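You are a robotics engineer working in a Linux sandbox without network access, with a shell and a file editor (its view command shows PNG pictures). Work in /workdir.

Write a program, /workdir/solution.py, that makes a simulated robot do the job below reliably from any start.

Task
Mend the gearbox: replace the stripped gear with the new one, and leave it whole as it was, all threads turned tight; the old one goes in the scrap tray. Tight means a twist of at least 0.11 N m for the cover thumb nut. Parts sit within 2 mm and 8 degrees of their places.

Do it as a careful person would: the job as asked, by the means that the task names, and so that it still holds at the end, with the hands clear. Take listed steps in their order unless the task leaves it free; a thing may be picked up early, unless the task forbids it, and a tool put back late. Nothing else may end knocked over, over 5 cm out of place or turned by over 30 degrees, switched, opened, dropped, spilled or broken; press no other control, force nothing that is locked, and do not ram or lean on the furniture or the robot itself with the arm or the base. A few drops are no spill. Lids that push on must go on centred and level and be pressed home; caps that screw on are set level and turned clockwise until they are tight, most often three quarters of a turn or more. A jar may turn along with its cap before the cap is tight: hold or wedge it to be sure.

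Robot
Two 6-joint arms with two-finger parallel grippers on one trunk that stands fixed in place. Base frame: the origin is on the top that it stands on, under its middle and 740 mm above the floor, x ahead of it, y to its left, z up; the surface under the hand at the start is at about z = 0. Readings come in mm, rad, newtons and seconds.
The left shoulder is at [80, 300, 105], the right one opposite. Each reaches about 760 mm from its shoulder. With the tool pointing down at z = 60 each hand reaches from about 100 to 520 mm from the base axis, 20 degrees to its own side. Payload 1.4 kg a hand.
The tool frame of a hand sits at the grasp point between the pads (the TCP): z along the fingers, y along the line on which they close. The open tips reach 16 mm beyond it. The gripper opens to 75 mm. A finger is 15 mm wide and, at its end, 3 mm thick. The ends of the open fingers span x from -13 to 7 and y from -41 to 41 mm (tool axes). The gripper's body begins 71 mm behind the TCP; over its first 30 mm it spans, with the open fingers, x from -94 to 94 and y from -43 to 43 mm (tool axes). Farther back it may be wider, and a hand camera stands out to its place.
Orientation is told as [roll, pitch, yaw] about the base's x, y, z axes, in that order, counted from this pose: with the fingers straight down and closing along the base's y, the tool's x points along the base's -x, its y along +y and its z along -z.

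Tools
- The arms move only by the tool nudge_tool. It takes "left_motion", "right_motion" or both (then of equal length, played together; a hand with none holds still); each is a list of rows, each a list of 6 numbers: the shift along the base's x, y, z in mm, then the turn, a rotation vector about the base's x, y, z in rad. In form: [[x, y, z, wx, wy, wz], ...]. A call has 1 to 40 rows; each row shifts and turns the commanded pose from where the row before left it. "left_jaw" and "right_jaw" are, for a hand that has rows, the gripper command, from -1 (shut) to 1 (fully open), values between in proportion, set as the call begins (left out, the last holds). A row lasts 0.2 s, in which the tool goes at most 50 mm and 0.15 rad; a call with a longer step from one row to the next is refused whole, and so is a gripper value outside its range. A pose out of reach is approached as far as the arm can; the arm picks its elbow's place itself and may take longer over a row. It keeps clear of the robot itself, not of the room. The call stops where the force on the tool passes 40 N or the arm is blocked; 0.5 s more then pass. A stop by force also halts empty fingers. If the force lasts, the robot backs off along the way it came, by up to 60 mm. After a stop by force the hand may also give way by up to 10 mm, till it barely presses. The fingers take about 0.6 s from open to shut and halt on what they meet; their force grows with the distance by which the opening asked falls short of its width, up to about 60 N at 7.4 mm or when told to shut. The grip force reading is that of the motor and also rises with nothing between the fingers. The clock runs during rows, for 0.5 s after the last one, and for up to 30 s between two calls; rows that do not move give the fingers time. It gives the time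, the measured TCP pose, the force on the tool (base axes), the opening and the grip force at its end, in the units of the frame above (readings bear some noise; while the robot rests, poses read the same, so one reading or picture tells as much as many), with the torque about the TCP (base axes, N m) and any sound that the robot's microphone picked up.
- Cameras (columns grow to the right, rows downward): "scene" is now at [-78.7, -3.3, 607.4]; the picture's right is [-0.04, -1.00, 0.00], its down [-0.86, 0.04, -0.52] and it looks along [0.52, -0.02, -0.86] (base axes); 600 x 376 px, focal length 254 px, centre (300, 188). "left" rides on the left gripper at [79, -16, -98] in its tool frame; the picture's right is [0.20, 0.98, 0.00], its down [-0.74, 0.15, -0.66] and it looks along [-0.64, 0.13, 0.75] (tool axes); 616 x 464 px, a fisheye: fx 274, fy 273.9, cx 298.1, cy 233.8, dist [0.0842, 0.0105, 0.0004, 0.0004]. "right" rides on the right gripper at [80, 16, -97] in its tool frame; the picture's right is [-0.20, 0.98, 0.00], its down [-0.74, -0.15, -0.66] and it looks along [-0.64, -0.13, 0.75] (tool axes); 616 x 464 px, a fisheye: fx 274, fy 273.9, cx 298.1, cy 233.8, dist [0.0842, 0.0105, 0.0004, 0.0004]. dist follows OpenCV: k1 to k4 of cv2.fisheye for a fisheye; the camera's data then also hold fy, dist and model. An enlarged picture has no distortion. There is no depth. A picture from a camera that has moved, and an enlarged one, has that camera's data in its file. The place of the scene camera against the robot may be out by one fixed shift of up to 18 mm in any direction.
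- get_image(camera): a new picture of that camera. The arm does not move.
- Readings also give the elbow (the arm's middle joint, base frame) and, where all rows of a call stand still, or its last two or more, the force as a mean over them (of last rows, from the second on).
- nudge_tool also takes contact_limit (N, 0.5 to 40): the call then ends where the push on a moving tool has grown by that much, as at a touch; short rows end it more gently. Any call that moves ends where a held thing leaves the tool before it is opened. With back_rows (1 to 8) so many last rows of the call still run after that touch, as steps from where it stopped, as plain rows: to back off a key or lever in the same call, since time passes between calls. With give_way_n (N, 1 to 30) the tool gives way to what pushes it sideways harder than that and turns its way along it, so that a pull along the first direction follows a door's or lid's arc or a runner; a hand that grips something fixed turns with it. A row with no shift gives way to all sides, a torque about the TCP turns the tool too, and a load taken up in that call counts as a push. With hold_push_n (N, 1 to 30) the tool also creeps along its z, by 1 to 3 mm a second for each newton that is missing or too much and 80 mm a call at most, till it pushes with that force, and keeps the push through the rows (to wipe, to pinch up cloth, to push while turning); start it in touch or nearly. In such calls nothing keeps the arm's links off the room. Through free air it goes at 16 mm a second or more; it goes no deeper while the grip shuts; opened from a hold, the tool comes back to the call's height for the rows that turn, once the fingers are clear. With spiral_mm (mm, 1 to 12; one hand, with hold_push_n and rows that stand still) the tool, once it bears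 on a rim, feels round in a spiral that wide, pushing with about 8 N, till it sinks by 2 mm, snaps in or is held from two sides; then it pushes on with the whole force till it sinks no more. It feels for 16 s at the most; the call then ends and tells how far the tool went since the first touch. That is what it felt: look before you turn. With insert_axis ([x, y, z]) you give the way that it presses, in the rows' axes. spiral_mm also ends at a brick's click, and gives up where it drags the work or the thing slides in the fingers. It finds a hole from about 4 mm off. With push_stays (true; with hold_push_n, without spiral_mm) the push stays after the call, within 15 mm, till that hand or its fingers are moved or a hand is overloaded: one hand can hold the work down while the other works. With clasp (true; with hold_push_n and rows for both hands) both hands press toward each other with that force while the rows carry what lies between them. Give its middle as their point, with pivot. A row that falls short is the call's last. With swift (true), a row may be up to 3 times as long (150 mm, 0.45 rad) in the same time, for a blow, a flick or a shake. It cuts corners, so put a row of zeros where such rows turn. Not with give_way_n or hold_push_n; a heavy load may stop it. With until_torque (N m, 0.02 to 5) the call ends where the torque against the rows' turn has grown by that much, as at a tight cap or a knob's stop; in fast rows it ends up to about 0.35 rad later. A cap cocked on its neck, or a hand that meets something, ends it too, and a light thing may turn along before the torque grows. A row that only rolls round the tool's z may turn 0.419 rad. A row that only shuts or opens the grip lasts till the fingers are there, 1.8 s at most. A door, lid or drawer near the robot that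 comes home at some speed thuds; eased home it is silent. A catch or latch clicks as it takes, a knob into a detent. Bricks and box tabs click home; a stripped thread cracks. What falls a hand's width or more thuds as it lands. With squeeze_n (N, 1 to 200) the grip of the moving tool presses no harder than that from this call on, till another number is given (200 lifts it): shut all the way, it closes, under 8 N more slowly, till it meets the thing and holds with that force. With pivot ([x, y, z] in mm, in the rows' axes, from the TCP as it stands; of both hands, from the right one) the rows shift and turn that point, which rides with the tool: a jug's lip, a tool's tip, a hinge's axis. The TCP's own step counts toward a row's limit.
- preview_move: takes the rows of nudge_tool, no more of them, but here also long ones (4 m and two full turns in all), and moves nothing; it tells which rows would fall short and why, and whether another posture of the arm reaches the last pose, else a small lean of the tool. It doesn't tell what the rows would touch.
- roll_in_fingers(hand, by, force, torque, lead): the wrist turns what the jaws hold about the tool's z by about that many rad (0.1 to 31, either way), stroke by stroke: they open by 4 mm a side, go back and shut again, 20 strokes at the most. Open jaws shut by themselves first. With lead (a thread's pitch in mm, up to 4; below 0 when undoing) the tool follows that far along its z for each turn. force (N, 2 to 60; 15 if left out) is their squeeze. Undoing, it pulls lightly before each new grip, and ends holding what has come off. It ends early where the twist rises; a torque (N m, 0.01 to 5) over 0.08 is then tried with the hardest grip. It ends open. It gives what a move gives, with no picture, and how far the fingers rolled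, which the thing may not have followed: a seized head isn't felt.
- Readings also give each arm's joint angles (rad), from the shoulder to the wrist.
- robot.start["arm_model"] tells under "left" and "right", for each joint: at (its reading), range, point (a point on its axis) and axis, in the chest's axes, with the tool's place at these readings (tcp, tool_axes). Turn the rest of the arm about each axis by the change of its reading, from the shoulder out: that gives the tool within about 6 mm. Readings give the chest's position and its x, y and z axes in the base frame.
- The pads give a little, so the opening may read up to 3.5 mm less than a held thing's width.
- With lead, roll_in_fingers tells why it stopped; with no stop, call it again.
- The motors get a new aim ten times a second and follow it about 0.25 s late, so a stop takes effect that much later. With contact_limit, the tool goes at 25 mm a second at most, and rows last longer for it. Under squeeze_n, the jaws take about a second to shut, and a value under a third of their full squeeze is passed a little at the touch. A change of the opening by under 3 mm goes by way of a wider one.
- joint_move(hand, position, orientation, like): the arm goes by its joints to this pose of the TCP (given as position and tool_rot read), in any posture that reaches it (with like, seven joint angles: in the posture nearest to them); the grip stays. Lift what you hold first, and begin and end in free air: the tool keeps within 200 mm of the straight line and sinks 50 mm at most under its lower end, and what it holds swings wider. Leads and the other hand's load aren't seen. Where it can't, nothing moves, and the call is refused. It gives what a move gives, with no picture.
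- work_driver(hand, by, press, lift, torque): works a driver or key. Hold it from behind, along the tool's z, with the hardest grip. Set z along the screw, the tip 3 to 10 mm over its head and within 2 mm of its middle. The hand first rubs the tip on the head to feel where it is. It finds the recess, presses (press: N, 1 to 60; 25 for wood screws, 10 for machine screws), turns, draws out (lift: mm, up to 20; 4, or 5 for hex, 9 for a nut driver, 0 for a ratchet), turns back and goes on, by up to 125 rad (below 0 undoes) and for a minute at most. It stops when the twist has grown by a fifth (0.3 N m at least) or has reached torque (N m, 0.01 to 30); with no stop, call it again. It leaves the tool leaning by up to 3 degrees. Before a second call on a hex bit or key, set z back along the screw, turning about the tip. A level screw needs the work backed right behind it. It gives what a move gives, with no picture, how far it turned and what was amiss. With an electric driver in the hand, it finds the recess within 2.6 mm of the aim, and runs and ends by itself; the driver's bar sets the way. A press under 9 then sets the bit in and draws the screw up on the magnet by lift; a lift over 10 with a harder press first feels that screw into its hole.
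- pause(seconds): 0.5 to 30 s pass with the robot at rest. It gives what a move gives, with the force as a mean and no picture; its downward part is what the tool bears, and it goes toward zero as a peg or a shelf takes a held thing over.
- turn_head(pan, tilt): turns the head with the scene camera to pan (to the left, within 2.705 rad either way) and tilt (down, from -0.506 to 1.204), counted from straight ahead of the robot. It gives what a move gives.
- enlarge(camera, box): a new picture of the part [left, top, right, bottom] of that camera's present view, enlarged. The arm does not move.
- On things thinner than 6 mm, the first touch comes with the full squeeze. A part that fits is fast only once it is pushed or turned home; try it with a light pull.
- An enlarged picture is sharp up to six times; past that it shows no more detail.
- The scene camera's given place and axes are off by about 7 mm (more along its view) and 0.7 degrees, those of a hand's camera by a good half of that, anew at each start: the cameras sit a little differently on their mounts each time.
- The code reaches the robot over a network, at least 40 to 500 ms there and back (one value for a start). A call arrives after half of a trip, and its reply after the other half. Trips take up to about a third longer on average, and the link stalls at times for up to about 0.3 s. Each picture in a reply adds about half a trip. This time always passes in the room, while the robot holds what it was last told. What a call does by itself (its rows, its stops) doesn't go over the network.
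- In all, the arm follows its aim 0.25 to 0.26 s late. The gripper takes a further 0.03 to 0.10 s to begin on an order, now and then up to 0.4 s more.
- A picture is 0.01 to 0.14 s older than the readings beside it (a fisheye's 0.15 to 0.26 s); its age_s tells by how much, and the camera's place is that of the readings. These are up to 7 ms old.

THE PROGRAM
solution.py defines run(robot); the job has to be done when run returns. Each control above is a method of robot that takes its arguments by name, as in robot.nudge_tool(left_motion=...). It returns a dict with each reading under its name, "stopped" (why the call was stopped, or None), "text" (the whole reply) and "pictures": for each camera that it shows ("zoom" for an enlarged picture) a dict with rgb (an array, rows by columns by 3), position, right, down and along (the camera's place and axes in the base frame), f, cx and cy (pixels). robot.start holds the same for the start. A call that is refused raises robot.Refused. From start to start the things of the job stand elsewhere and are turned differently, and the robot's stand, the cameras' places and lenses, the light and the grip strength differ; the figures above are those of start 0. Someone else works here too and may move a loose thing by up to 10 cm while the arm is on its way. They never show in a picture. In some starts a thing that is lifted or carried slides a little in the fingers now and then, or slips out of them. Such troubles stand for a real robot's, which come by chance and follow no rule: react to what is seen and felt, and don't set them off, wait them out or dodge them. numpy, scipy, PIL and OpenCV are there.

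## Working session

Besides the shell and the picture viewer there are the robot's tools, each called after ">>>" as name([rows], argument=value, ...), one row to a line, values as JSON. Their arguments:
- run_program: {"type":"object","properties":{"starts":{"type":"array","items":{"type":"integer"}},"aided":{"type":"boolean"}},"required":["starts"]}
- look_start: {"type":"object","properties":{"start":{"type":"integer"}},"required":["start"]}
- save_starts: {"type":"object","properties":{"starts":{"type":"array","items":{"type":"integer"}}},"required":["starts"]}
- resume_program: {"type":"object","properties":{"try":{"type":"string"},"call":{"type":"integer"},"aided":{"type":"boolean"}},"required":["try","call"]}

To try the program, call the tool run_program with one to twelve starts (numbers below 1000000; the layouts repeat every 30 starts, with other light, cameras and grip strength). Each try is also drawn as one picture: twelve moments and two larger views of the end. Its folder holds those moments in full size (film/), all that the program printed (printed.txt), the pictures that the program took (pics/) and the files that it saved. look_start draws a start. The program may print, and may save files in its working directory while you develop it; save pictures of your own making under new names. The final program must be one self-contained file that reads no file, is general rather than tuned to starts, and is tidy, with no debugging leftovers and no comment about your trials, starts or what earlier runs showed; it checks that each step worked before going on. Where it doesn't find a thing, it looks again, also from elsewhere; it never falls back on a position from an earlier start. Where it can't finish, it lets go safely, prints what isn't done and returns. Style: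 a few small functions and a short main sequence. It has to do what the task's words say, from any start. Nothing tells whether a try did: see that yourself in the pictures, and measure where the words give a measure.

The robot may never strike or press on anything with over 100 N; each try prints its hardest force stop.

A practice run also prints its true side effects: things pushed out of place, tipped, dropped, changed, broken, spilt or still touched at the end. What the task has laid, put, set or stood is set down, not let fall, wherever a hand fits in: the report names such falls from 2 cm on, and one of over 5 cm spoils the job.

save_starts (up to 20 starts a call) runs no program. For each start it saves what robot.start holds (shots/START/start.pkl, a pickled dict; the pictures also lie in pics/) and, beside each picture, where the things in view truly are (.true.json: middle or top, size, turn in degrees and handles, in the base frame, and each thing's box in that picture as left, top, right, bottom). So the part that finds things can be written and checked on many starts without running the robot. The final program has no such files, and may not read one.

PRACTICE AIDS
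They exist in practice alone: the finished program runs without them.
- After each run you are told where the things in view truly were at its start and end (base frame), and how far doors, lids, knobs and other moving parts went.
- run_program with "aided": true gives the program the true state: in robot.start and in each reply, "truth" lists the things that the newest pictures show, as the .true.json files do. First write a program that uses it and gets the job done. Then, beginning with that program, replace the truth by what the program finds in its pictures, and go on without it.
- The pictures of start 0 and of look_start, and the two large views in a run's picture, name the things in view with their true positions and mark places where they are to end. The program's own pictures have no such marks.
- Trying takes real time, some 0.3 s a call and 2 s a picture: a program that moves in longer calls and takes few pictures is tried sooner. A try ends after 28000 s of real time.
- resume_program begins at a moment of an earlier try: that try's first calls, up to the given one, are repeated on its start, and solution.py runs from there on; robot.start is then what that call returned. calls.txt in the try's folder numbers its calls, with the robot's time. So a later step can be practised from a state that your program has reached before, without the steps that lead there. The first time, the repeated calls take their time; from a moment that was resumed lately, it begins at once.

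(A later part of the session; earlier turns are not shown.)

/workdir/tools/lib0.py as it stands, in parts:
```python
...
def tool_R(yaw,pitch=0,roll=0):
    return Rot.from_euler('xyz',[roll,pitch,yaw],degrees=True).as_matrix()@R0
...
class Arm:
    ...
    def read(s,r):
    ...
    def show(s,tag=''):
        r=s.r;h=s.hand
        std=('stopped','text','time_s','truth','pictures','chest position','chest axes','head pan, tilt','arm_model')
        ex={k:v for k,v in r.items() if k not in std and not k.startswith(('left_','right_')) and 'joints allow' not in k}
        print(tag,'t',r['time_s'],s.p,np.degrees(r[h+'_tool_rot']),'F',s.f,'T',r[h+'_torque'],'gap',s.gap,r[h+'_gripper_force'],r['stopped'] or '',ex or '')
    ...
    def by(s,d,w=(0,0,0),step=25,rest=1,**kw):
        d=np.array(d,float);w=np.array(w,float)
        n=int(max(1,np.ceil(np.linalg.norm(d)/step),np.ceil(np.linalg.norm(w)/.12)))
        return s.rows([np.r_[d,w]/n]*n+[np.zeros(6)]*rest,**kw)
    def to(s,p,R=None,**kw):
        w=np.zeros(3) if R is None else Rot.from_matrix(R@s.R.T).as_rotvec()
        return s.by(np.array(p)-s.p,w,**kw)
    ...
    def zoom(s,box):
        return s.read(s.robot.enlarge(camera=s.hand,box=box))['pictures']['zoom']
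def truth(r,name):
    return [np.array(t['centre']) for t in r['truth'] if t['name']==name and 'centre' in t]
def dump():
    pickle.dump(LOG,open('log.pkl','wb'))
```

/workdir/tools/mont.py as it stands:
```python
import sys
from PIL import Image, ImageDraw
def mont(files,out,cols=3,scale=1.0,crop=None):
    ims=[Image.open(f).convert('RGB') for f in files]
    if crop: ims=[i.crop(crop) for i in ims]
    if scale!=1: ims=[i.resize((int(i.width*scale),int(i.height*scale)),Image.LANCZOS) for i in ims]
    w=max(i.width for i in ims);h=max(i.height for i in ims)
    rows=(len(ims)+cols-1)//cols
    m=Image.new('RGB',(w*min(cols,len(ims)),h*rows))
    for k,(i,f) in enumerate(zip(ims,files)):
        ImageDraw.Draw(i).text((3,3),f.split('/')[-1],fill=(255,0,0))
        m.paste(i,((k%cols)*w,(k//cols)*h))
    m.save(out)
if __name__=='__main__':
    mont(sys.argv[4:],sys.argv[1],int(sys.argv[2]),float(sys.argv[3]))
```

```bash
cd /workdir; head -26 runs/006_start0/printed.txt | cut -c1-110; ls runs/006_start0 runs/006_start0/pics | tr '\n' ' '; python3 tools/mont.py view/a.png 3 1 $(ls runs/006_start0/pics/*.png | grep -v 000_ | head -9)
```

```text
 t 0.0 [ 397.2 -295.3  119. ] [ 0.4   1.78 -0.17] F [0.3 0.3 0.3] T [0.0, -0.01, -0.04] gap 75.0 0.1  
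to t 3.7 [ 339.  -198.9  144.5] [ 0.23 -0.23 89.21] F [-0.4 -1.1 -1.9] T [0.11, -0.03, -0.1] gap 75.0 0.2  
again t 5.0 [ 336.  -199.8  144.4] [ 0.23  0.   89.9 ] F [3.7 0.3 2.1] T [0.05, 0.02, -0.06] gap 75.0 0.0  
again t 6.2 [ 335.9 -199.8  144.4] [ 0.23  0.   89.9 ] F [2.5 1.3 1.6] T [0.08, -0.02, -0.08] gap 75.0 0.1  
zero t 8.0 [ 335.9 -199.8  144.4] [ 0.23  0.   90.01] F [3.5 1.1 1. ] T [0.07, 0.01, -0.09] gap 75.0 0.1  
zero t 9.3 [ 335.8 -199.7  144.4] [ 0.23  0.   90.01] F [3.2 0.7 1.3] T [0.09, 0.02, -0.08] gap 75.0 0.1  
zero t 10.5 [ 335.8 -199.7  144.4] [ 0.23  0.   90.01] F [2.6 1.8 0.9] T [0.06, 0.05, -0.08] gap 75.0 0.1  
by [1. 0. 0.] t 11.7 [ 335.9 -199.8  144.4] [ 0.23  0.   90.01] F [1.  0.5 0. ] T [0.07, 0.0, -0.08] gap 75.0 
by [1. 0. 0.] t 12.9 [ 336.2 -200.2  144.4] [ 0.23  0.11 90.07] F [ 0.4  0.8 -1.4] T [0.05, -0.02, -0.07] gap 
by [1. 0. 0.] t 14.2 [ 336.5 -200.3  144.4] [ 0.17  0.   90.18] F [-0.7 -0.6 -1.3] T [0.03, 0.04, -0.08] gap 7
by [1. 0. 0.] t 15.5 [ 337.  -200.6  144.7] [ 0.17  0.   90.3 ] F [-2.6  0.  -2.4] T [0.06, 0.02, -0.02] gap 7
by [1. 0. 0.] t 16.8 [ 337.4 -200.6  144.9] [ 0.17  0.   90.41] F [-2.9 -1.3 -2.2] T [0.08, -0.02, -0.07] gap 
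by [-1.  0.  0.] t 18.0 [ 337.4 -200.6  144.9] [ 0.11  0.   90.41] F [-2.6 -0.8 -2.5] T [0.05, -0.02, -0.04] g
by [-1.  0.  0.] t 19.2 [ 337.4 -200.5  145. ] [ 0.11  0.   90.41] F [-1.1 -0.8 -1.8] T [0.04, 0.03, -0.03] ga
by [-1.  0.  0.] t 20.4 [ 337.3 -200.2  145. ] [ 0.11  0.   90.41] F [1.2 0.6 1.6] T [0.03, 0.02, 0.03] gap 75
by [-1.  0.  0.] t 21.6 [ 337.3 -200.3  145. ] [ 0.11  0.   90.41] F [1.9 2.3 1.3] T [0.01, 0.04, -0.01] gap 7
by [-1.  0.  0.] t 22.9 [ 336.7 -199.8  144.5] [ 0.17  0.   90.53] F [2.7 2.  1.4] T [0.03, 0.05, 0.02] gap 75
by [0. 1. 0.] t 24.1 [ 336.6 -199.6  144.5] [ 0.17  0.   90.58] F [2.5 0.9 0.7] T [0.07, 0.03, 0.01] gap 75.0 
by [0. 1. 0.] t 25.4 [ 336.5 -199.4  144.6] [ 0.17  0.   90.58] F [1.2 0.4 0.7] T [0.02, 0.02, 0.02] gap 75.0 
by [0. 1. 0.] t 26.7 [ 336.1 -198.7  144.4] [ 0.23  0.   90.81] F [ 1.7 -1.2 -1.5] T [0.05, 0.0, 0.07] gap 75.
by [0. 1. 0.] t 28.0 [ 335.7 -197.6  144.5] [ 0.23  0.   90.81] F [-0.2 -1.7 -2.2] T [0.04, 0.0, 0.1] gap 75.0
by [0. 1. 0.] t 29.2 [ 335.7 -197.2  144.6] [ 0.23  0.   90.87] F [-1.5 -0.4 -0.8] T [0.0, 0.06, 0.04] gap 75.
by [ 0. -1.  0.] t 30.4 [ 335.7 -197.3  144.6] [ 0.23  0.   90.87] F [ 1.2  0.1 -1.3] T [0.06, 0.05, 0.07] gap
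by [ 0. -1.  0.] t 31.6 [ 335.8 -197.4  144.6] [ 0.11  0.   90.81] F [3.1 0.8 0.1] T [0.02, 0.01, 0.03] gap 75
by [ 0. -1.  0.] t 32.9 [ 335.9 -197.9  144.6] [ 0.11  0.   90.81] F [2.7 1.2 1.8] T [0.06, 0.04, -0.01] gap 7
by [ 0. -1.  0.] t 34.1 [ 335.9 -198.3  144.9] [ 0.17  0.   90.7 ] F [2.2 0.6 0.2] T [0.02, 0.04, -0.02] gap 7
runs/006_start0: calls.txt film film.png log.pkl pics printed.txt solution.py  runs/006_start0/pics: 000_left.json 000_left.png 000_right.json 000_right.png 000_scene.json 000_scene.png 005_right.json 005_right.png 047_right.json 047_right.png 048_zoom.json 048_zoom.png 050_right.json 050_right.png 051_zoom.json 051_zoom.png 054_right.json 054_right.png 056_right.json 056_right.png 057_zoom.json 057_zoom.png 063_right.json 063_right.png 064_zoom.json 064_zoom.png 066_right.json 066_right.png 067_zoom.json 067_zoom.png 
```

View /workdir/view/a.png

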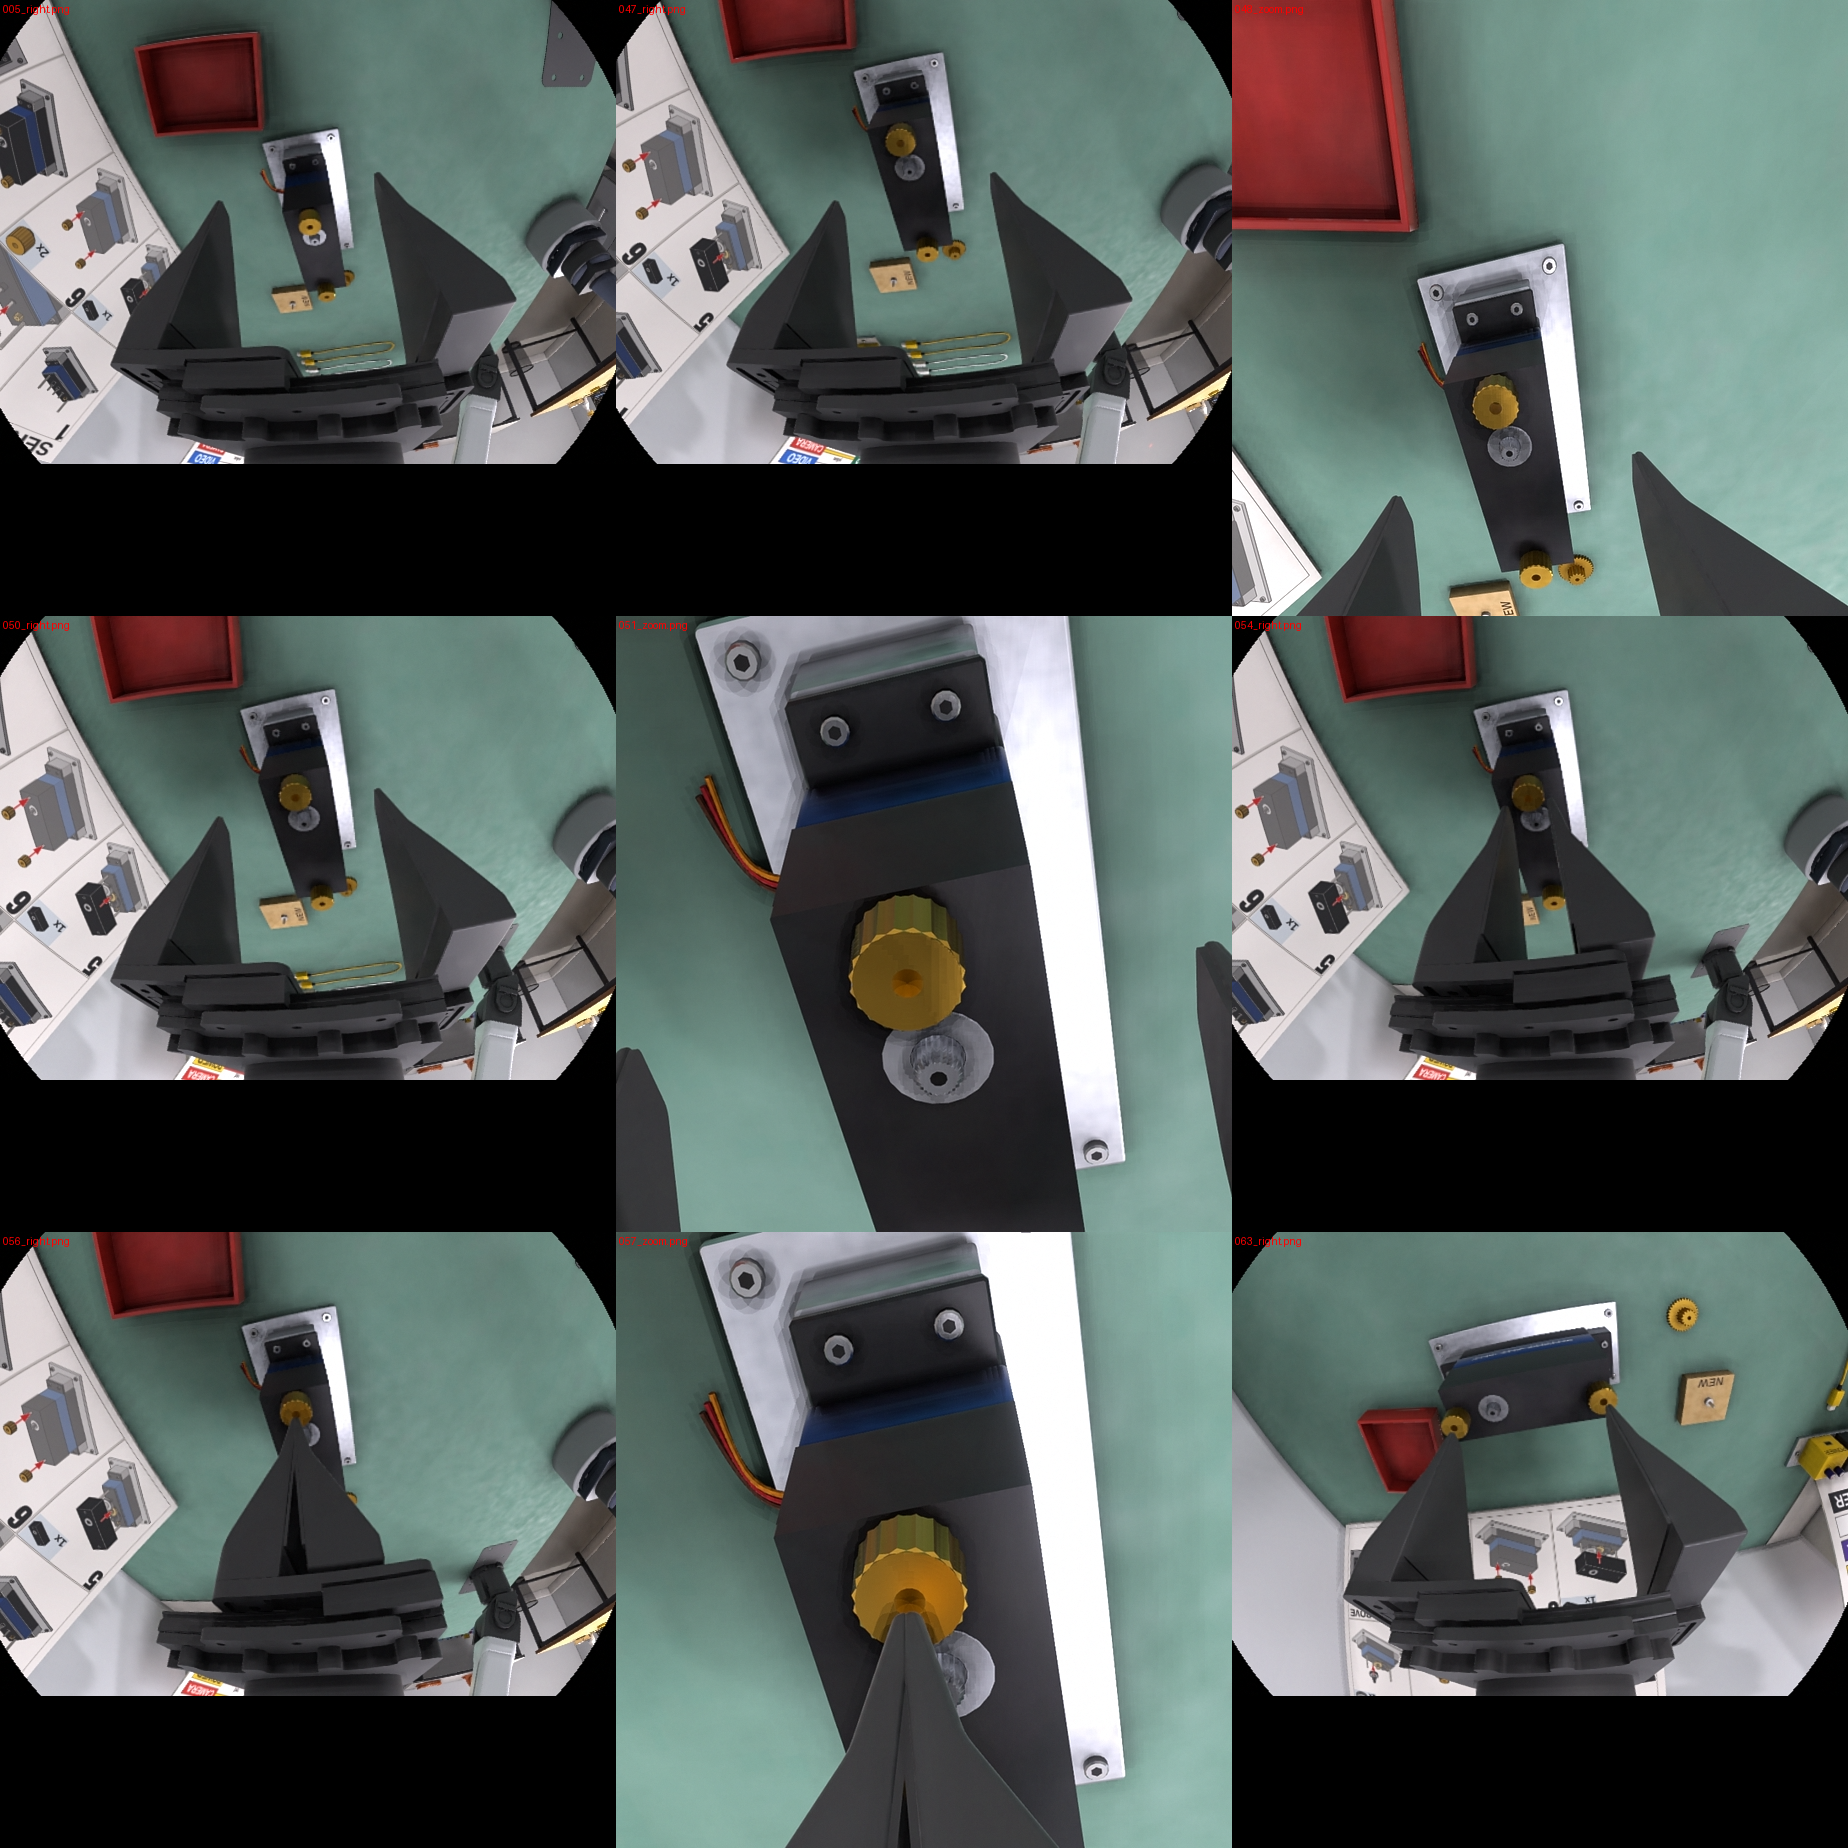

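```bash
cd /workdir; cd runs/006_start0/pics; cat 050_right.json; echo; cat 051_zoom.json; echo; cat 048_zoom.json; echo; cat 047_right.json;echo; cd ../../..; python3 tools/mont.py view/a.png 2 1.4 runs/006_start0/pics/06[47]_zoom.png; ls -l --time-style=full-iso runs/006_start0 solution.py; python3 - <<'E'
import pickle,numpy as np
np.set_printoptions(precision=3,suppress=True,linewidth=200)
from scipy.spatial.transform import Rotation as Rot
for s in range(0,30,3):
    d=pickle.load(open(f'shots/{s}/start.pkl','rb'))
    for h in ('right',):
        c=d['pictures'][h];R=Rot.from_euler('xyz',d[h+'_tool_rot']).as_matrix()@np.diag([-1.,1,-1])
        print(s,R.T@(c['position']-d[h+'_position']),R.T@c['along'],R.T@c['right'],c['f'],c['fy'],c['cx'],c['cy'],c['dist'])
E
```

```text
{"position": [322.5, -224.8, 212.7], "right": [-0.977, 0.2132, 0.0045], "down": [0.1653, 0.7443, 0.647], "along": [0.1346, 0.6329, -0.7624], "f": 274.0, "cx": 298.1, "cy": 233.8, "fy": 273.9, "dist": [0.0842, 0.0105, 0.0004, 0.0004], "model": "fisheye", "age_s": 0.223}
{"position": [322.5, -224.8, 212.7], "right": [-0.977, 0.2132, 0.0045], "down": [0.1654, 0.7443, 0.647], "along": [0.1347, 0.6329, -0.7624], "f": 978.5, "cx": 300.2, "cy": 553.1, "age_s": 0.24}
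{"position": [318.5, -211.7, 231.1], "right": [-0.9811, 0.1935, -0.0058], "down": [0.1424, 0.7416, 0.6555], "along": [0.1312, 0.6423, -0.7551], "f": 405.8, "cx": 283.9, "cy": 545.9, "age_s": 0.225}
{"position": [318.5, -211.7, 231.1], "right": [-0.9811, 0.1935, -0.0058], "down": [0.1425, 0.7417, 0.6555], "along": [0.1311, 0.6423, -0.7552], "f": 274.0, "cx": 298.1, "cy": 233.8, "fy": 273.9, "dist": [0.0842, 0.0105, 0.0004, 0.0004], "model": "fisheye", "age_s": 0.221}
-rw-r--r-- 1 agent agent 3150 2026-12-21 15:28:32.244497479 +0000 solution.py

runs/006_start0:
total 15304
-rw-r--r-- 1 agent agent     1139 1970-01-01 00:00:00.000000000 +0000 calls.txt
drwxr-xr-x 2 agent agent     4096 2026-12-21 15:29:59.612500490 +0000 film
-rw-r--r-- 1 agent agent  1321520 1970-01-01 00:00:00.000000000 +0000 film.png
-rw-r--r-- 1 agent agent 14320377 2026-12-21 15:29:46.216500028 +0000 log.pkl
drwxr-xr-x 2 agent agent     4096 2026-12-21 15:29:46.166771203 +0000 pics
-rw-r--r-- 1 agent agent     5200 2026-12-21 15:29:43.584499937 +0000 printed.txt
-rw-r--r-- 1 agent agent     3150 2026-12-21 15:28:49.556134366 +0000 solution.py
0 [ 79.078  16.048 -96.485] [-0.642 -0.134  0.755] [-0.204  0.979  0.001] 274.0 273.9 298.1 233.8 [0.084 0.011 0.    0.   ]
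3 [ 78.453  16.608 -97.802] [-0.642 -0.133  0.755] [-0.203  0.979 -0.001] 274.0 273.9 298.1 233.8 [0.084 0.011 0.    0.   ]
6 [ 79.018  15.931 -97.037] [-0.643 -0.135  0.754] [-0.205  0.979  0.   ] 274.0 273.9 298.1 233.8 [0.084 0.011 0.    0.   ]
9 [ 78.729  16.003 -97.146] [-0.643 -0.134  0.754] [-0.203  0.979 -0.   ] 274.0 273.9 298.1 233.8 [0.084 0.011 0.    0.   ]
12 [ 78.724  16.873 -97.31 ] [-0.643 -0.134  0.754] [-0.203  0.979  0.001] 274.0 273.9 298.1 233.8 [0.084 0.011 0.    0.   ]
15 [ 79.215  15.872 -97.018] [-0.644 -0.132  0.754] [-0.202  0.979 -0.001] 274.0 273.9 298.1 233.8 [0.084 0.011 0.    0.   ]
18 [ 78.892  16.43  -97.389] [-0.643 -0.132  0.754] [-0.202  0.979 -0.001] 274.0 273.9 298.1 233.8 [0.084 0.011 0.    0.   ]
21 [ 78.336  16.706 -97.254] [-0.643 -0.135  0.754] [-0.203  0.979  0.002] 274.0 273.9 298.1 233.8 [0.084 0.011 0.    0.   ]
24 [ 78.461  16.782 -97.33 ] [-0.643 -0.132  0.755] [-0.202  0.979 -0.001] 274.0 273.9 298.1 233.8 [0.084 0.011 0.    0.   ]
27 [ 78.905  15.903 -97.364] [-0.642 -0.132  0.755] [-0.203  0.979 -0.001] 274.0 273.9 298.1 233.8 [0.084 0.011 0.    0.   ]
```

View /workdir/view/a.png

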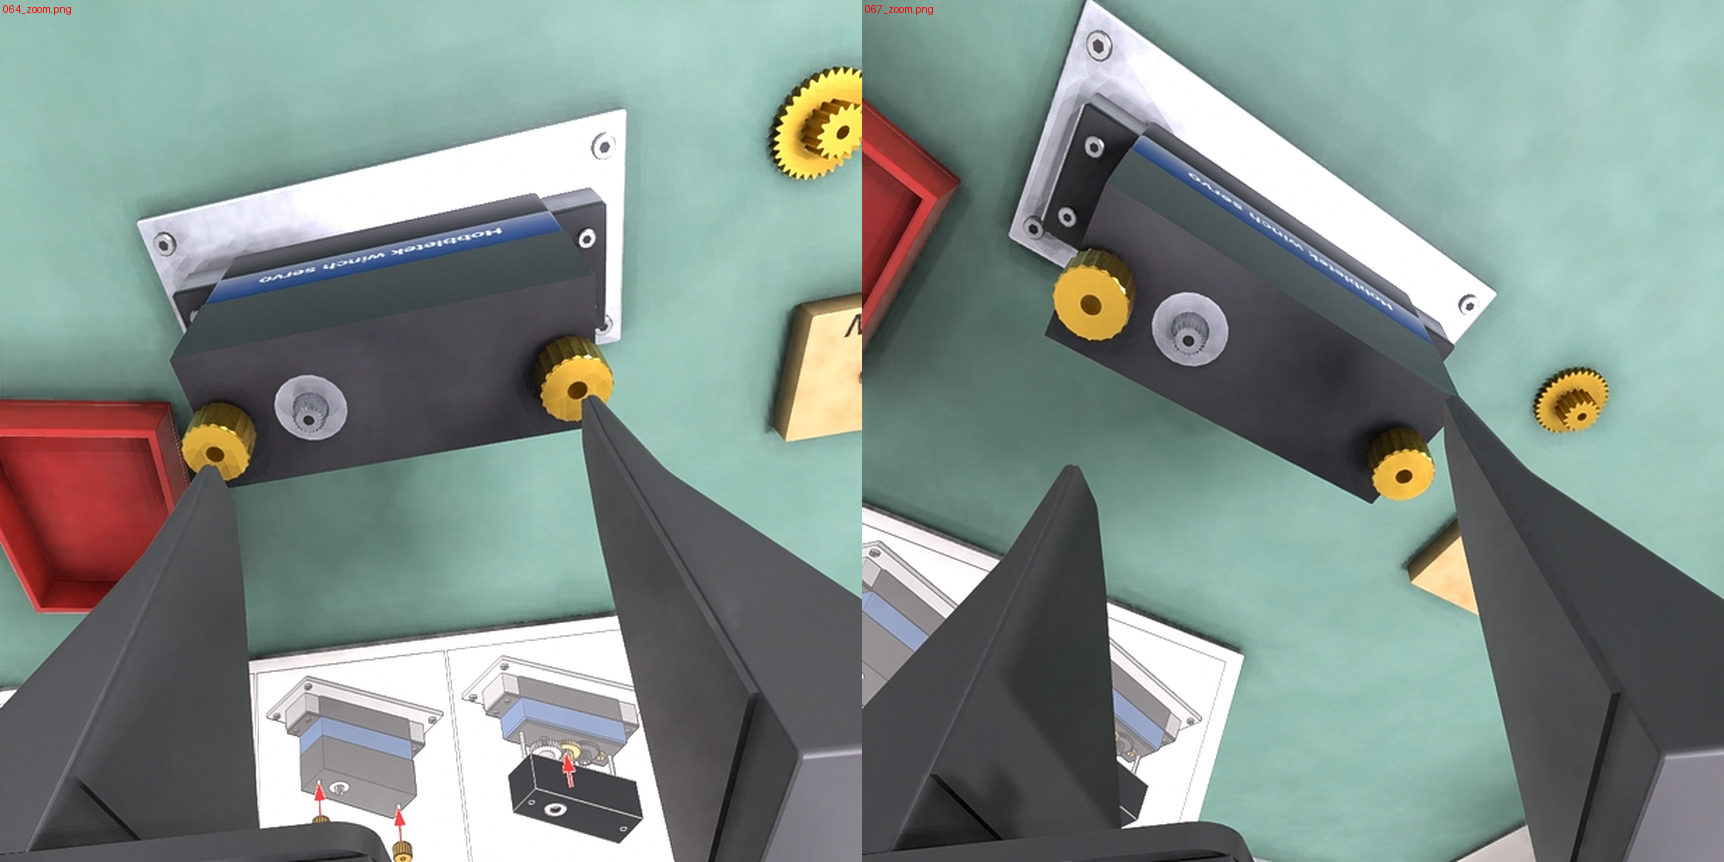

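```bash
cd /workdir; cat > exp.py <<'E'
def nuts(a): print('   nuts',truth(a.r,'cover thumb nut'),[ (t['yaw'],t['tilt']) for t in a.r['truth'] if 'nut' in t['name']])
def run(robot):
    a=Arm(robot,'right');a.show()
    a.to([337,-200,145],tool_R(60));a.show('to')
    a.to([337,-149,120],tool_R(60),jaw=-0.2);a.show('to')
    a.to([337,-149,100],tool_R(60));a.show('to')
    a.to([337,-149,99],tool_R(60));a.show('to')
    a.zoom([220,130,380,250])
    a.by([0,0,0],jaw=-1,rest=5,squeeze_n=15);a.show('grip')
    a.zoom([220,130,380,250]);nuts(a)
    for i in range(6):
        a.read(robot.roll_in_fingers(hand='right',by=-6.28,lead=-1.0,force=25));a.show('roll');print(a.r['text'].split('chest axes')[0][-300:] if i==0 else '');nuts(a)
        a.zoom([220,130,380,250])
    dump()
E
cat tools/lib0.py exp.py > solution.py
```

```text
(no output)
```

>>> run_program(starts=[0], aided=true)

```text
start 0: the program ran to its end; ended at 69 s after 19 calls; force stops 0; side effects: winch nut1 is still touched; picture: runs/007_start0/film.png
truly, at the start (base frame, mm): new gear middle [318.0, 23.0, 7.0], turned -5.0 degrees; steel output gear middle [337.0, -128.0, 73.0], turned -90.0 degrees; gear cover middle [337.0, -108.0, 64.0], turned -90.0 degrees; cover thumb nut middle [337.0, -66.0, 87.0], turned -90.0 degrees; cover thumb nut middle [337.0, -150.0, 87.0], turned -90.0 degrees; scrap tray top [404.0, -248.0, 4.0], turned -12.0 degrees; yellow signal plug middle [415.0, 289.0, 5.0], turned -90.0 degrees; white signal plug middle [415.0, 335.0, 5.0], turned -90.0 degrees; yellow signal plug middle [415.0, 245.0, 5.0], turned -90.0 degrees; scrap tray middle [404.0, -248.0, 11.0], turned -12.0 degrees; white signal plug middle [415.0, 379.0, 5.0],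 turned -90.0 degrees; yellow signal lead middle [314.0, 267.0, 2.0]; white signal lead middle [314.0, 357.0, 2.0]; red signal plug middle [415.0, 425.0, 5.0], turned -90.0 degrees; servo leaflet middle [610.0, -220.0, 133.0], turned -91.0 degrees; spare gear block middle [397.0, 52.0, 12.0], turned -90.0 degrees
truly, at the end (base frame, mm): new gear middle [318.0, 23.0, 7.0], turned -5.0 degrees; gear cover middle [337.0, -108.0, 64.0], turned -90.0 degrees; cover thumb nut middle [337.0, -66.0, 87.0], turned -90.0 degrees; scrap tray top [404.0, -248.0, 4.0], turned -12.0 degrees; yellow signal plug middle [415.0, 289.0, 5.0], turned -90.0 degrees; white signal plug middle [415.0, 335.0, 5.0], turned -90.0 degrees; yellow signal plug middle [415.0, 245.0, 5.0], turned -90.0 degrees; scrap tray middle [404.0, -248.0, 11.0], turned -12.0 degrees; white signal plug middle [415.0, 379.0, 5.0], turned -90.0 degrees; yellow signal lead middle [314.0, 267.0, 2.0]; white signal lead middle [314.0, 357.0, 2.0]; red signal plug middle [415.0, 425.0, 5.0], turned -90.0 degrees; spare gear block middle [397.0, 52.0, 12.0], turned -90.0 degrees; servo leaflet middle [610.0, -220.0, 133.0], turned -91.0 degrees; wiring chart middle [646.0, 492.0, 133.0], turned -90.0 degrees
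 [0.07, -0.02, -0.06] gap 75.0 0.2  
to t 4.4 [ 333.2 -152.2  125.3] [ 0.29 -0.29 60.62] F [-1.5 -2.9  0.8] T [0.02, 0.07, 0.06] gap 30.4 0.0  
to t 5.8 [ 337.7 -147.1  101.5] [-0.11 -0.4  60.39] F [ 0.6 -0.9  1.5] T [0.02, 0.11, 0.05] gap 30.4 0.0  
to t 7.1 [ 337.4 -149.2   97.6] [-0.29  0.17 60.22] F [ 0.9 -0.6  2.3] T [0.04, 0.05, 0.08] gap 30.4 0.0  
grip t 11.0 [ 337.7 -149.9   97.1] [-0.4   0.29 59.99] F [-0.5 -0.7  8.3] T [0.02, 0.08, 0.06] gap 14.7 11.5  
   nuts [array([337., -66.,  87.]), array([ 337., -150.,   87.])] [(-90.0, 0), (-90.0, 0)]
roll t 53.8 [ 354.5 -169.9   97.9] [ -1.43   6.19 127.6 ] F [2.1 0.1 2.1] T [-0.05, 0.09, -0.04] gap 0.0 46.0 the grip shut on nothing {'fingers rolled': -0.14, 'strokes': 1}
.108, 2.227]
right_force: [2.1, 0.1, 2.1]
right_mean force: [2.05, 0.98, 1.74]
right_torque: [-0.05, 0.09, -0.04]
right_finger_gap: 0.0
right_gripper_force: 46.0
right_joint angles: [0.607, 0.14, 0.0, 1.806, 1.164, 1.677, -1.621]
right_elbow: [105.8, -269.3, 367.0]
chest position: [0.0, 0.2, 104.9]

   nuts [array([337., -66.,  87.]), array([ 337., -150.,   88.])] [(-90.0, 0), (-2.0, 0)]
roll t 56.7 [ 354.5 -169.9   97.9] [ -1.43   6.19 127.6 ] F [2.  1.9 1.1] T [-0.03, 0.13, -0.02] gap 0.0 46.0 the jaws are shut, and hold nothing {'fingers rolled': 0.0, 'strokes': 0}

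   nuts [array([337., -66.,  87.]), array([ 337., -150.,   88.])] [(-90.0, 0), (-2.0, 0)]
roll t 59.6 [ 354.5 -170.    97.8] [ -1.49   6.19 127.6 ] F [2.4 0.5 2.1] T [-0.03, 0.1, -0.06] gap 0.0 45.8 the jaws are shut, and hold nothing {'fingers rolled': 0.0, 'strokes': 0}

   nuts [array([337., -66.,  87.]), array([ 337., -150.,   88.])] [(-90.0, 0), (-2.0, 0)]
roll t 62.4 [ 354.5 -170.    97.8] [ -1.49   6.19 127.6 ] F [0.1 0.8 1.3] T [-0.04, 0.09, -0.02] gap 0.0 45.7 the jaws are shut, and hold nothing {'fingers rolled': 0.0, 'strokes': 0}

   nuts [array([337., -66.,  87.]), array([ 337., -150.,   88.])] [(-90.0, 0), (-2.0, 0)]
roll t 65.3 [ 354.5 -170.    97.8] [ -1.49   6.19 127.6 ] F [1.4 1.9 1.3] T [-0.02, 0.11, -0.03] gap 0.0 45.6 the jaws are shut, and hold nothing {'fingers rolled': 0.0, 'strokes': 0}

   nuts [array([337., -66.,  87.]), array([ 337., -150.,   88.])] [(-90.0, 0), (-2.0, 0)]
roll t 68.1 [ 354.5 -170.    97.8] [ -1.49   6.19 127.6 ] F [1.8 0.8 2.2] T [-0.03, 0.06, -0.02] gap 0.0 45.7 the jaws are shut, and hold nothing {'fingers rolled': 0.0, 'strokes': 0}

   nuts [array([337., -66.,  87.]), array([ 337., -150.,   88.])] [(-90.0, 0), (-2.0, 0)]
```

```bash
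cd /workdir; ls runs/007_start0/pics | grep zoom.png; python3 tools/mont.py view/a.png 3 0.8 $(ls runs/007_start0/pics/*zoom.png | head -3); python3 -c "
from PIL import Image
print(Image.open('runs/007_start0/film.png').size, Image.open('runs/007_start0/film/00_0s.png').size)"; ls runs/007_start0/film
```

```text
006_zoom.png
009_zoom.png
012_zoom.png
014_zoom.png
017_zoom.png
019_zoom.png
022_zoom.png
024_zoom.png
(1280, 1000) (640, 400)
00_0s.png
01_6s.png
02_6s.png
03_11s.png
04_11s.png
05_54s.png
06_54s.png
07_60s.png
08_60s.png
09_65s.png
10_65s.png
11_69s.png
```

View /workdir/view/a.png

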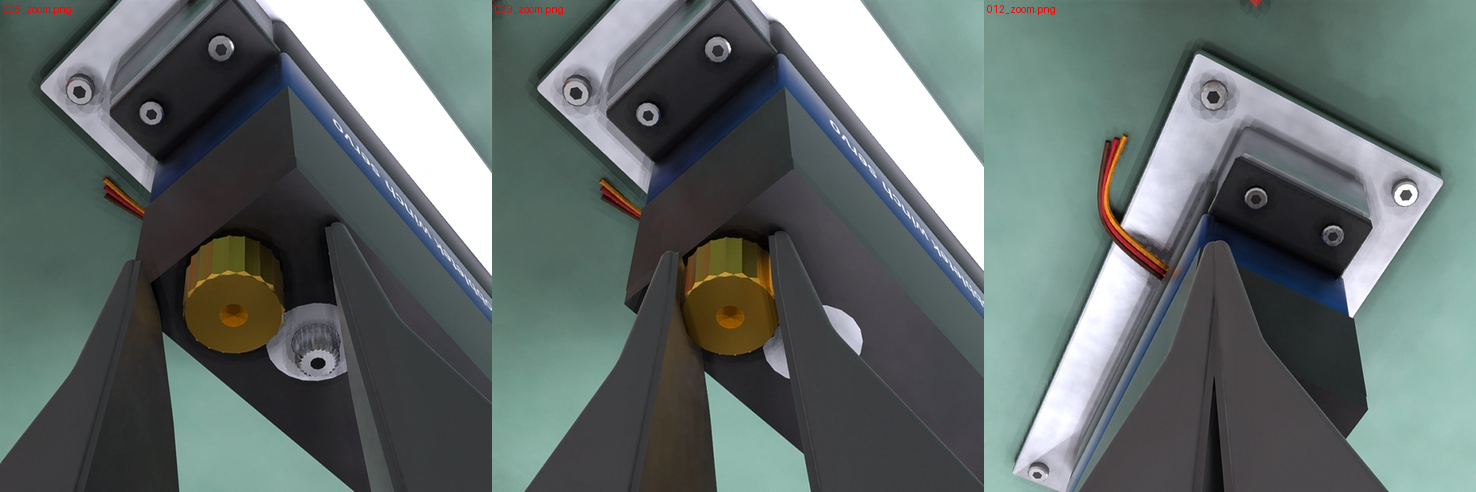

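View /workdir/runs/007_start0/film.png

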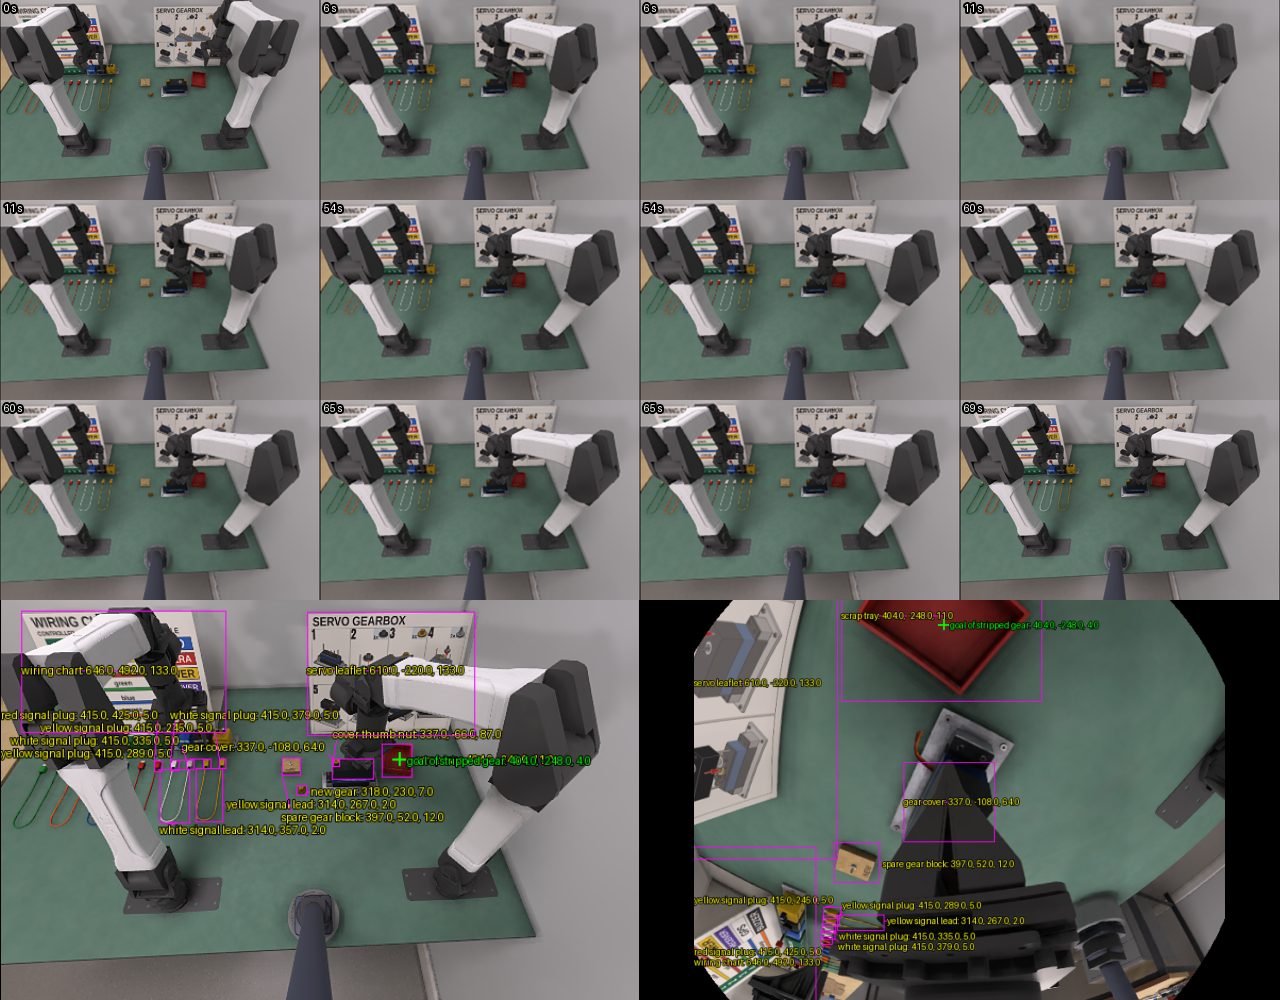

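```bash
cd /workdir; cat > tools/ba0.py <<'E'
import numpy as np, json
from scipy.optimize import least_squares
from scipy.spatial.transform import Rotation as Rot
np.set_printoptions(precision=2,suppress=True,linewidth=200)
def cam(f):
    c=json.load(open(f));return c
O=np.array([337,-108,0.])
def pts(p):
    pu,pv,pz,su,sv,sz,fu,fv,fz,cz,shz,nz=p
    d={}
    for a,x in (('-',-1),('+',1)):
        d['nut'+a]=(0,42*x,nz)
        for b,y in (('-',-1),('+',1)):
            d['pc'+a+b]=(pu*y,pv*x,pz);d['ps'+a+b]=(su*y,sv*x,sz);d['fs'+a+b]=(fu*y,fv*x,fz);d['cc'+a+b]=(19*y,49*x,80.5)
    d['sh']=(0,-20,shz)
    return d
obs=[('runs/006_start0/pics/064_zoom.json',1.4,(0,0),{'pc+-':(625,109),'pc--':(138,219),'pc++':(621,339),'ps+-':(604,147),'ps--':(163,244),'fs+-':(588,238),'cc--':(170,359),'cc+-':(595,270),'nut-':(215,453),'nut+':(578,390),'sh':(309,420)}),
('runs/006_start0/pics/067_zoom.json',1.4,(862,0),{'pc+-':(1497,293),'pc-+':(1009,238),'ps--':(1098,46),'ps+-':(1468,305),'ps-+':(1033,229),'fs--':(1094,147),'fs-+':(1067,217),'cc--':(1103,187),'cc+-':(1456,397),'cc++':(1372,503),'cc-+':(1045,335),'nut-':(1091,305),'nut+':(1403,477),'sh':(1188,341)}),
('runs/006_start0/pics/051_zoom.json',1,(616,616),{'ps-+':(742,663),'fs-+':(834,732),'fs--':(946,707),'cc-+':(771,919),'cc--':(1030,865),'nut-':(907,982),'sh':(938,1079),'ps+-':(1096,1155),'pc+-':(1125,1161)}),
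('runs/006_start0/pics/048_zoom.json',1,(1232,0),{'ps-+':(1436,293),'ps--':(1549,266),'fs-+':(1472,319),'fs--':(1517,310),'pc-+':(1417,279),'pc--':(1564,244),'nut-':(1495,408),'sh':(1509,453),'ps+-':(1579,506),'nut+':(1536,577),'cc++':(1502,572),'pc+-':(1591,510)})]
def res(x):
    d=pts(x[:12]);r=[]
    for i,(f,s,o,ob) in enumerate(obs):
        c=cam(f);R=np.array([c['right'],c['down'],c['along']]).T;t=np.array(c['position'])-O
        e=x[12+6*i:18+6*i];R=Rot.from_rotvec(e[3:]/57.3).as_matrix()@R;t=t+e[:3]
        for k,uv in ob.items():
            q=R.T@(np.array(d[k])-t)
            r+=list(np.array([c['f']*q[0]/q[2]+c['cx'],c['f']*q[1]/q[2]+c['cy']])-(np.array(uv)-o)/s)
    return np.array(r)
x=least_squares(res,np.r_[30,72,3,25,66,6,8,56,30,80,86,94,np.zeros(24)],loss='soft_l1').x
print(x[:12]);print(x[12:].reshape(-1,6));print(res(x))
E
python3 tools/ba0.py
```

```text
[ 35.14  75.23   2.7   27.36  68.65   5.86  10.21  58.49  28.79 158.38  86.41  94.5 ]
[[ 6.74 -0.12 -0.24  0.27  0.04  0.13]
 [ 4.87  6.13  0.3  -0.07 -0.22 -0.55]
 [-0.83 10.27  0.99 -0.49 -0.15 -0.03]
 [-1.04  9.46  1.27 -0.47 -0.25 -0.32]]
[ 0.49 -0.75 -0.91  0.72 -0.68  1.25  0.46 -0.58  0.7   0.24 -0.58 -0.01 -0.16 -0.62  0.2   2.63  0.38  0.08 -0.25 -0.63  0.02 -0.23 -0.53 -0.79 -0.08 -0.67 -0.13  0.36  0.6  -0.26  0.4   0.24 -0.25
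  0.21 -0.06  0.61  2.17 -2.71  3.7   4.7  -0.99  0.2  -0.2   0.33 -0.12  0.3  -0.7  -1.29 -0.38  0.04  0.17 -0.06  0.24  0.49 -0.08 -0.58 -0.27 -0.44 -1.07 -0.23  0.48  0.88  0.5  -0.07  0.06  0.03
 -0.26  0.15  0.27  0.04  0.25 -0.19 -0.08  0.24 -0.33 -1.    0.37  0.91 -0.24 -0.31  0.26 -0.1   0.12  0.34  0.01  0.27 -0.12 -0.02 -0.5   0.18 -0.22 -0.43]
```

```bash
cd /workdir; cat > exp.py <<'E'
def run(robot):
    a=Arm(robot,'right')
    c=truth(robot.start,'gear cover')[0]
    a.to([c[0]+20,-330,140],tool_R(35),jaw=1)
    cam=robot.start['pictures']['scene']
    q=a.p+[0,0,15]-cam['position'];u=cam['f']*(q@cam['right'])/(q@cam['along'])+cam['cx'];v=cam['f']*(q@cam['down'])/(q@cam['along'])+cam['cy']
    a.read(robot.enlarge(camera='scene',box=[int(u-50),int(v-31),int(u+50),int(v+31)]))
    a.zoom([190,130,410,270])
    for j in (0.2,-0.5,-1):
        a.by([0,0,0],jaw=j,rest=4,squeeze_n=10);a.zoom([190,130,410,270])
    a.zoom([250,150,350,230])
    a.by([0,0,0],jaw=1,rest=4)
    for yaw,dy,z in ((90,-42,135),(90,0,130),(90,42,128),(135,-42,130),(45,0,130),(0,0,130),(-40,-42,130)):
        a.to([c[0],c[1]+dy,z],tool_R(yaw));a.show(str(yaw))
        a.zoom([140,10,460,300])
    dump()
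E
cat tools/lib0.py exp.py > solution.py
```

```text
(no output)
```

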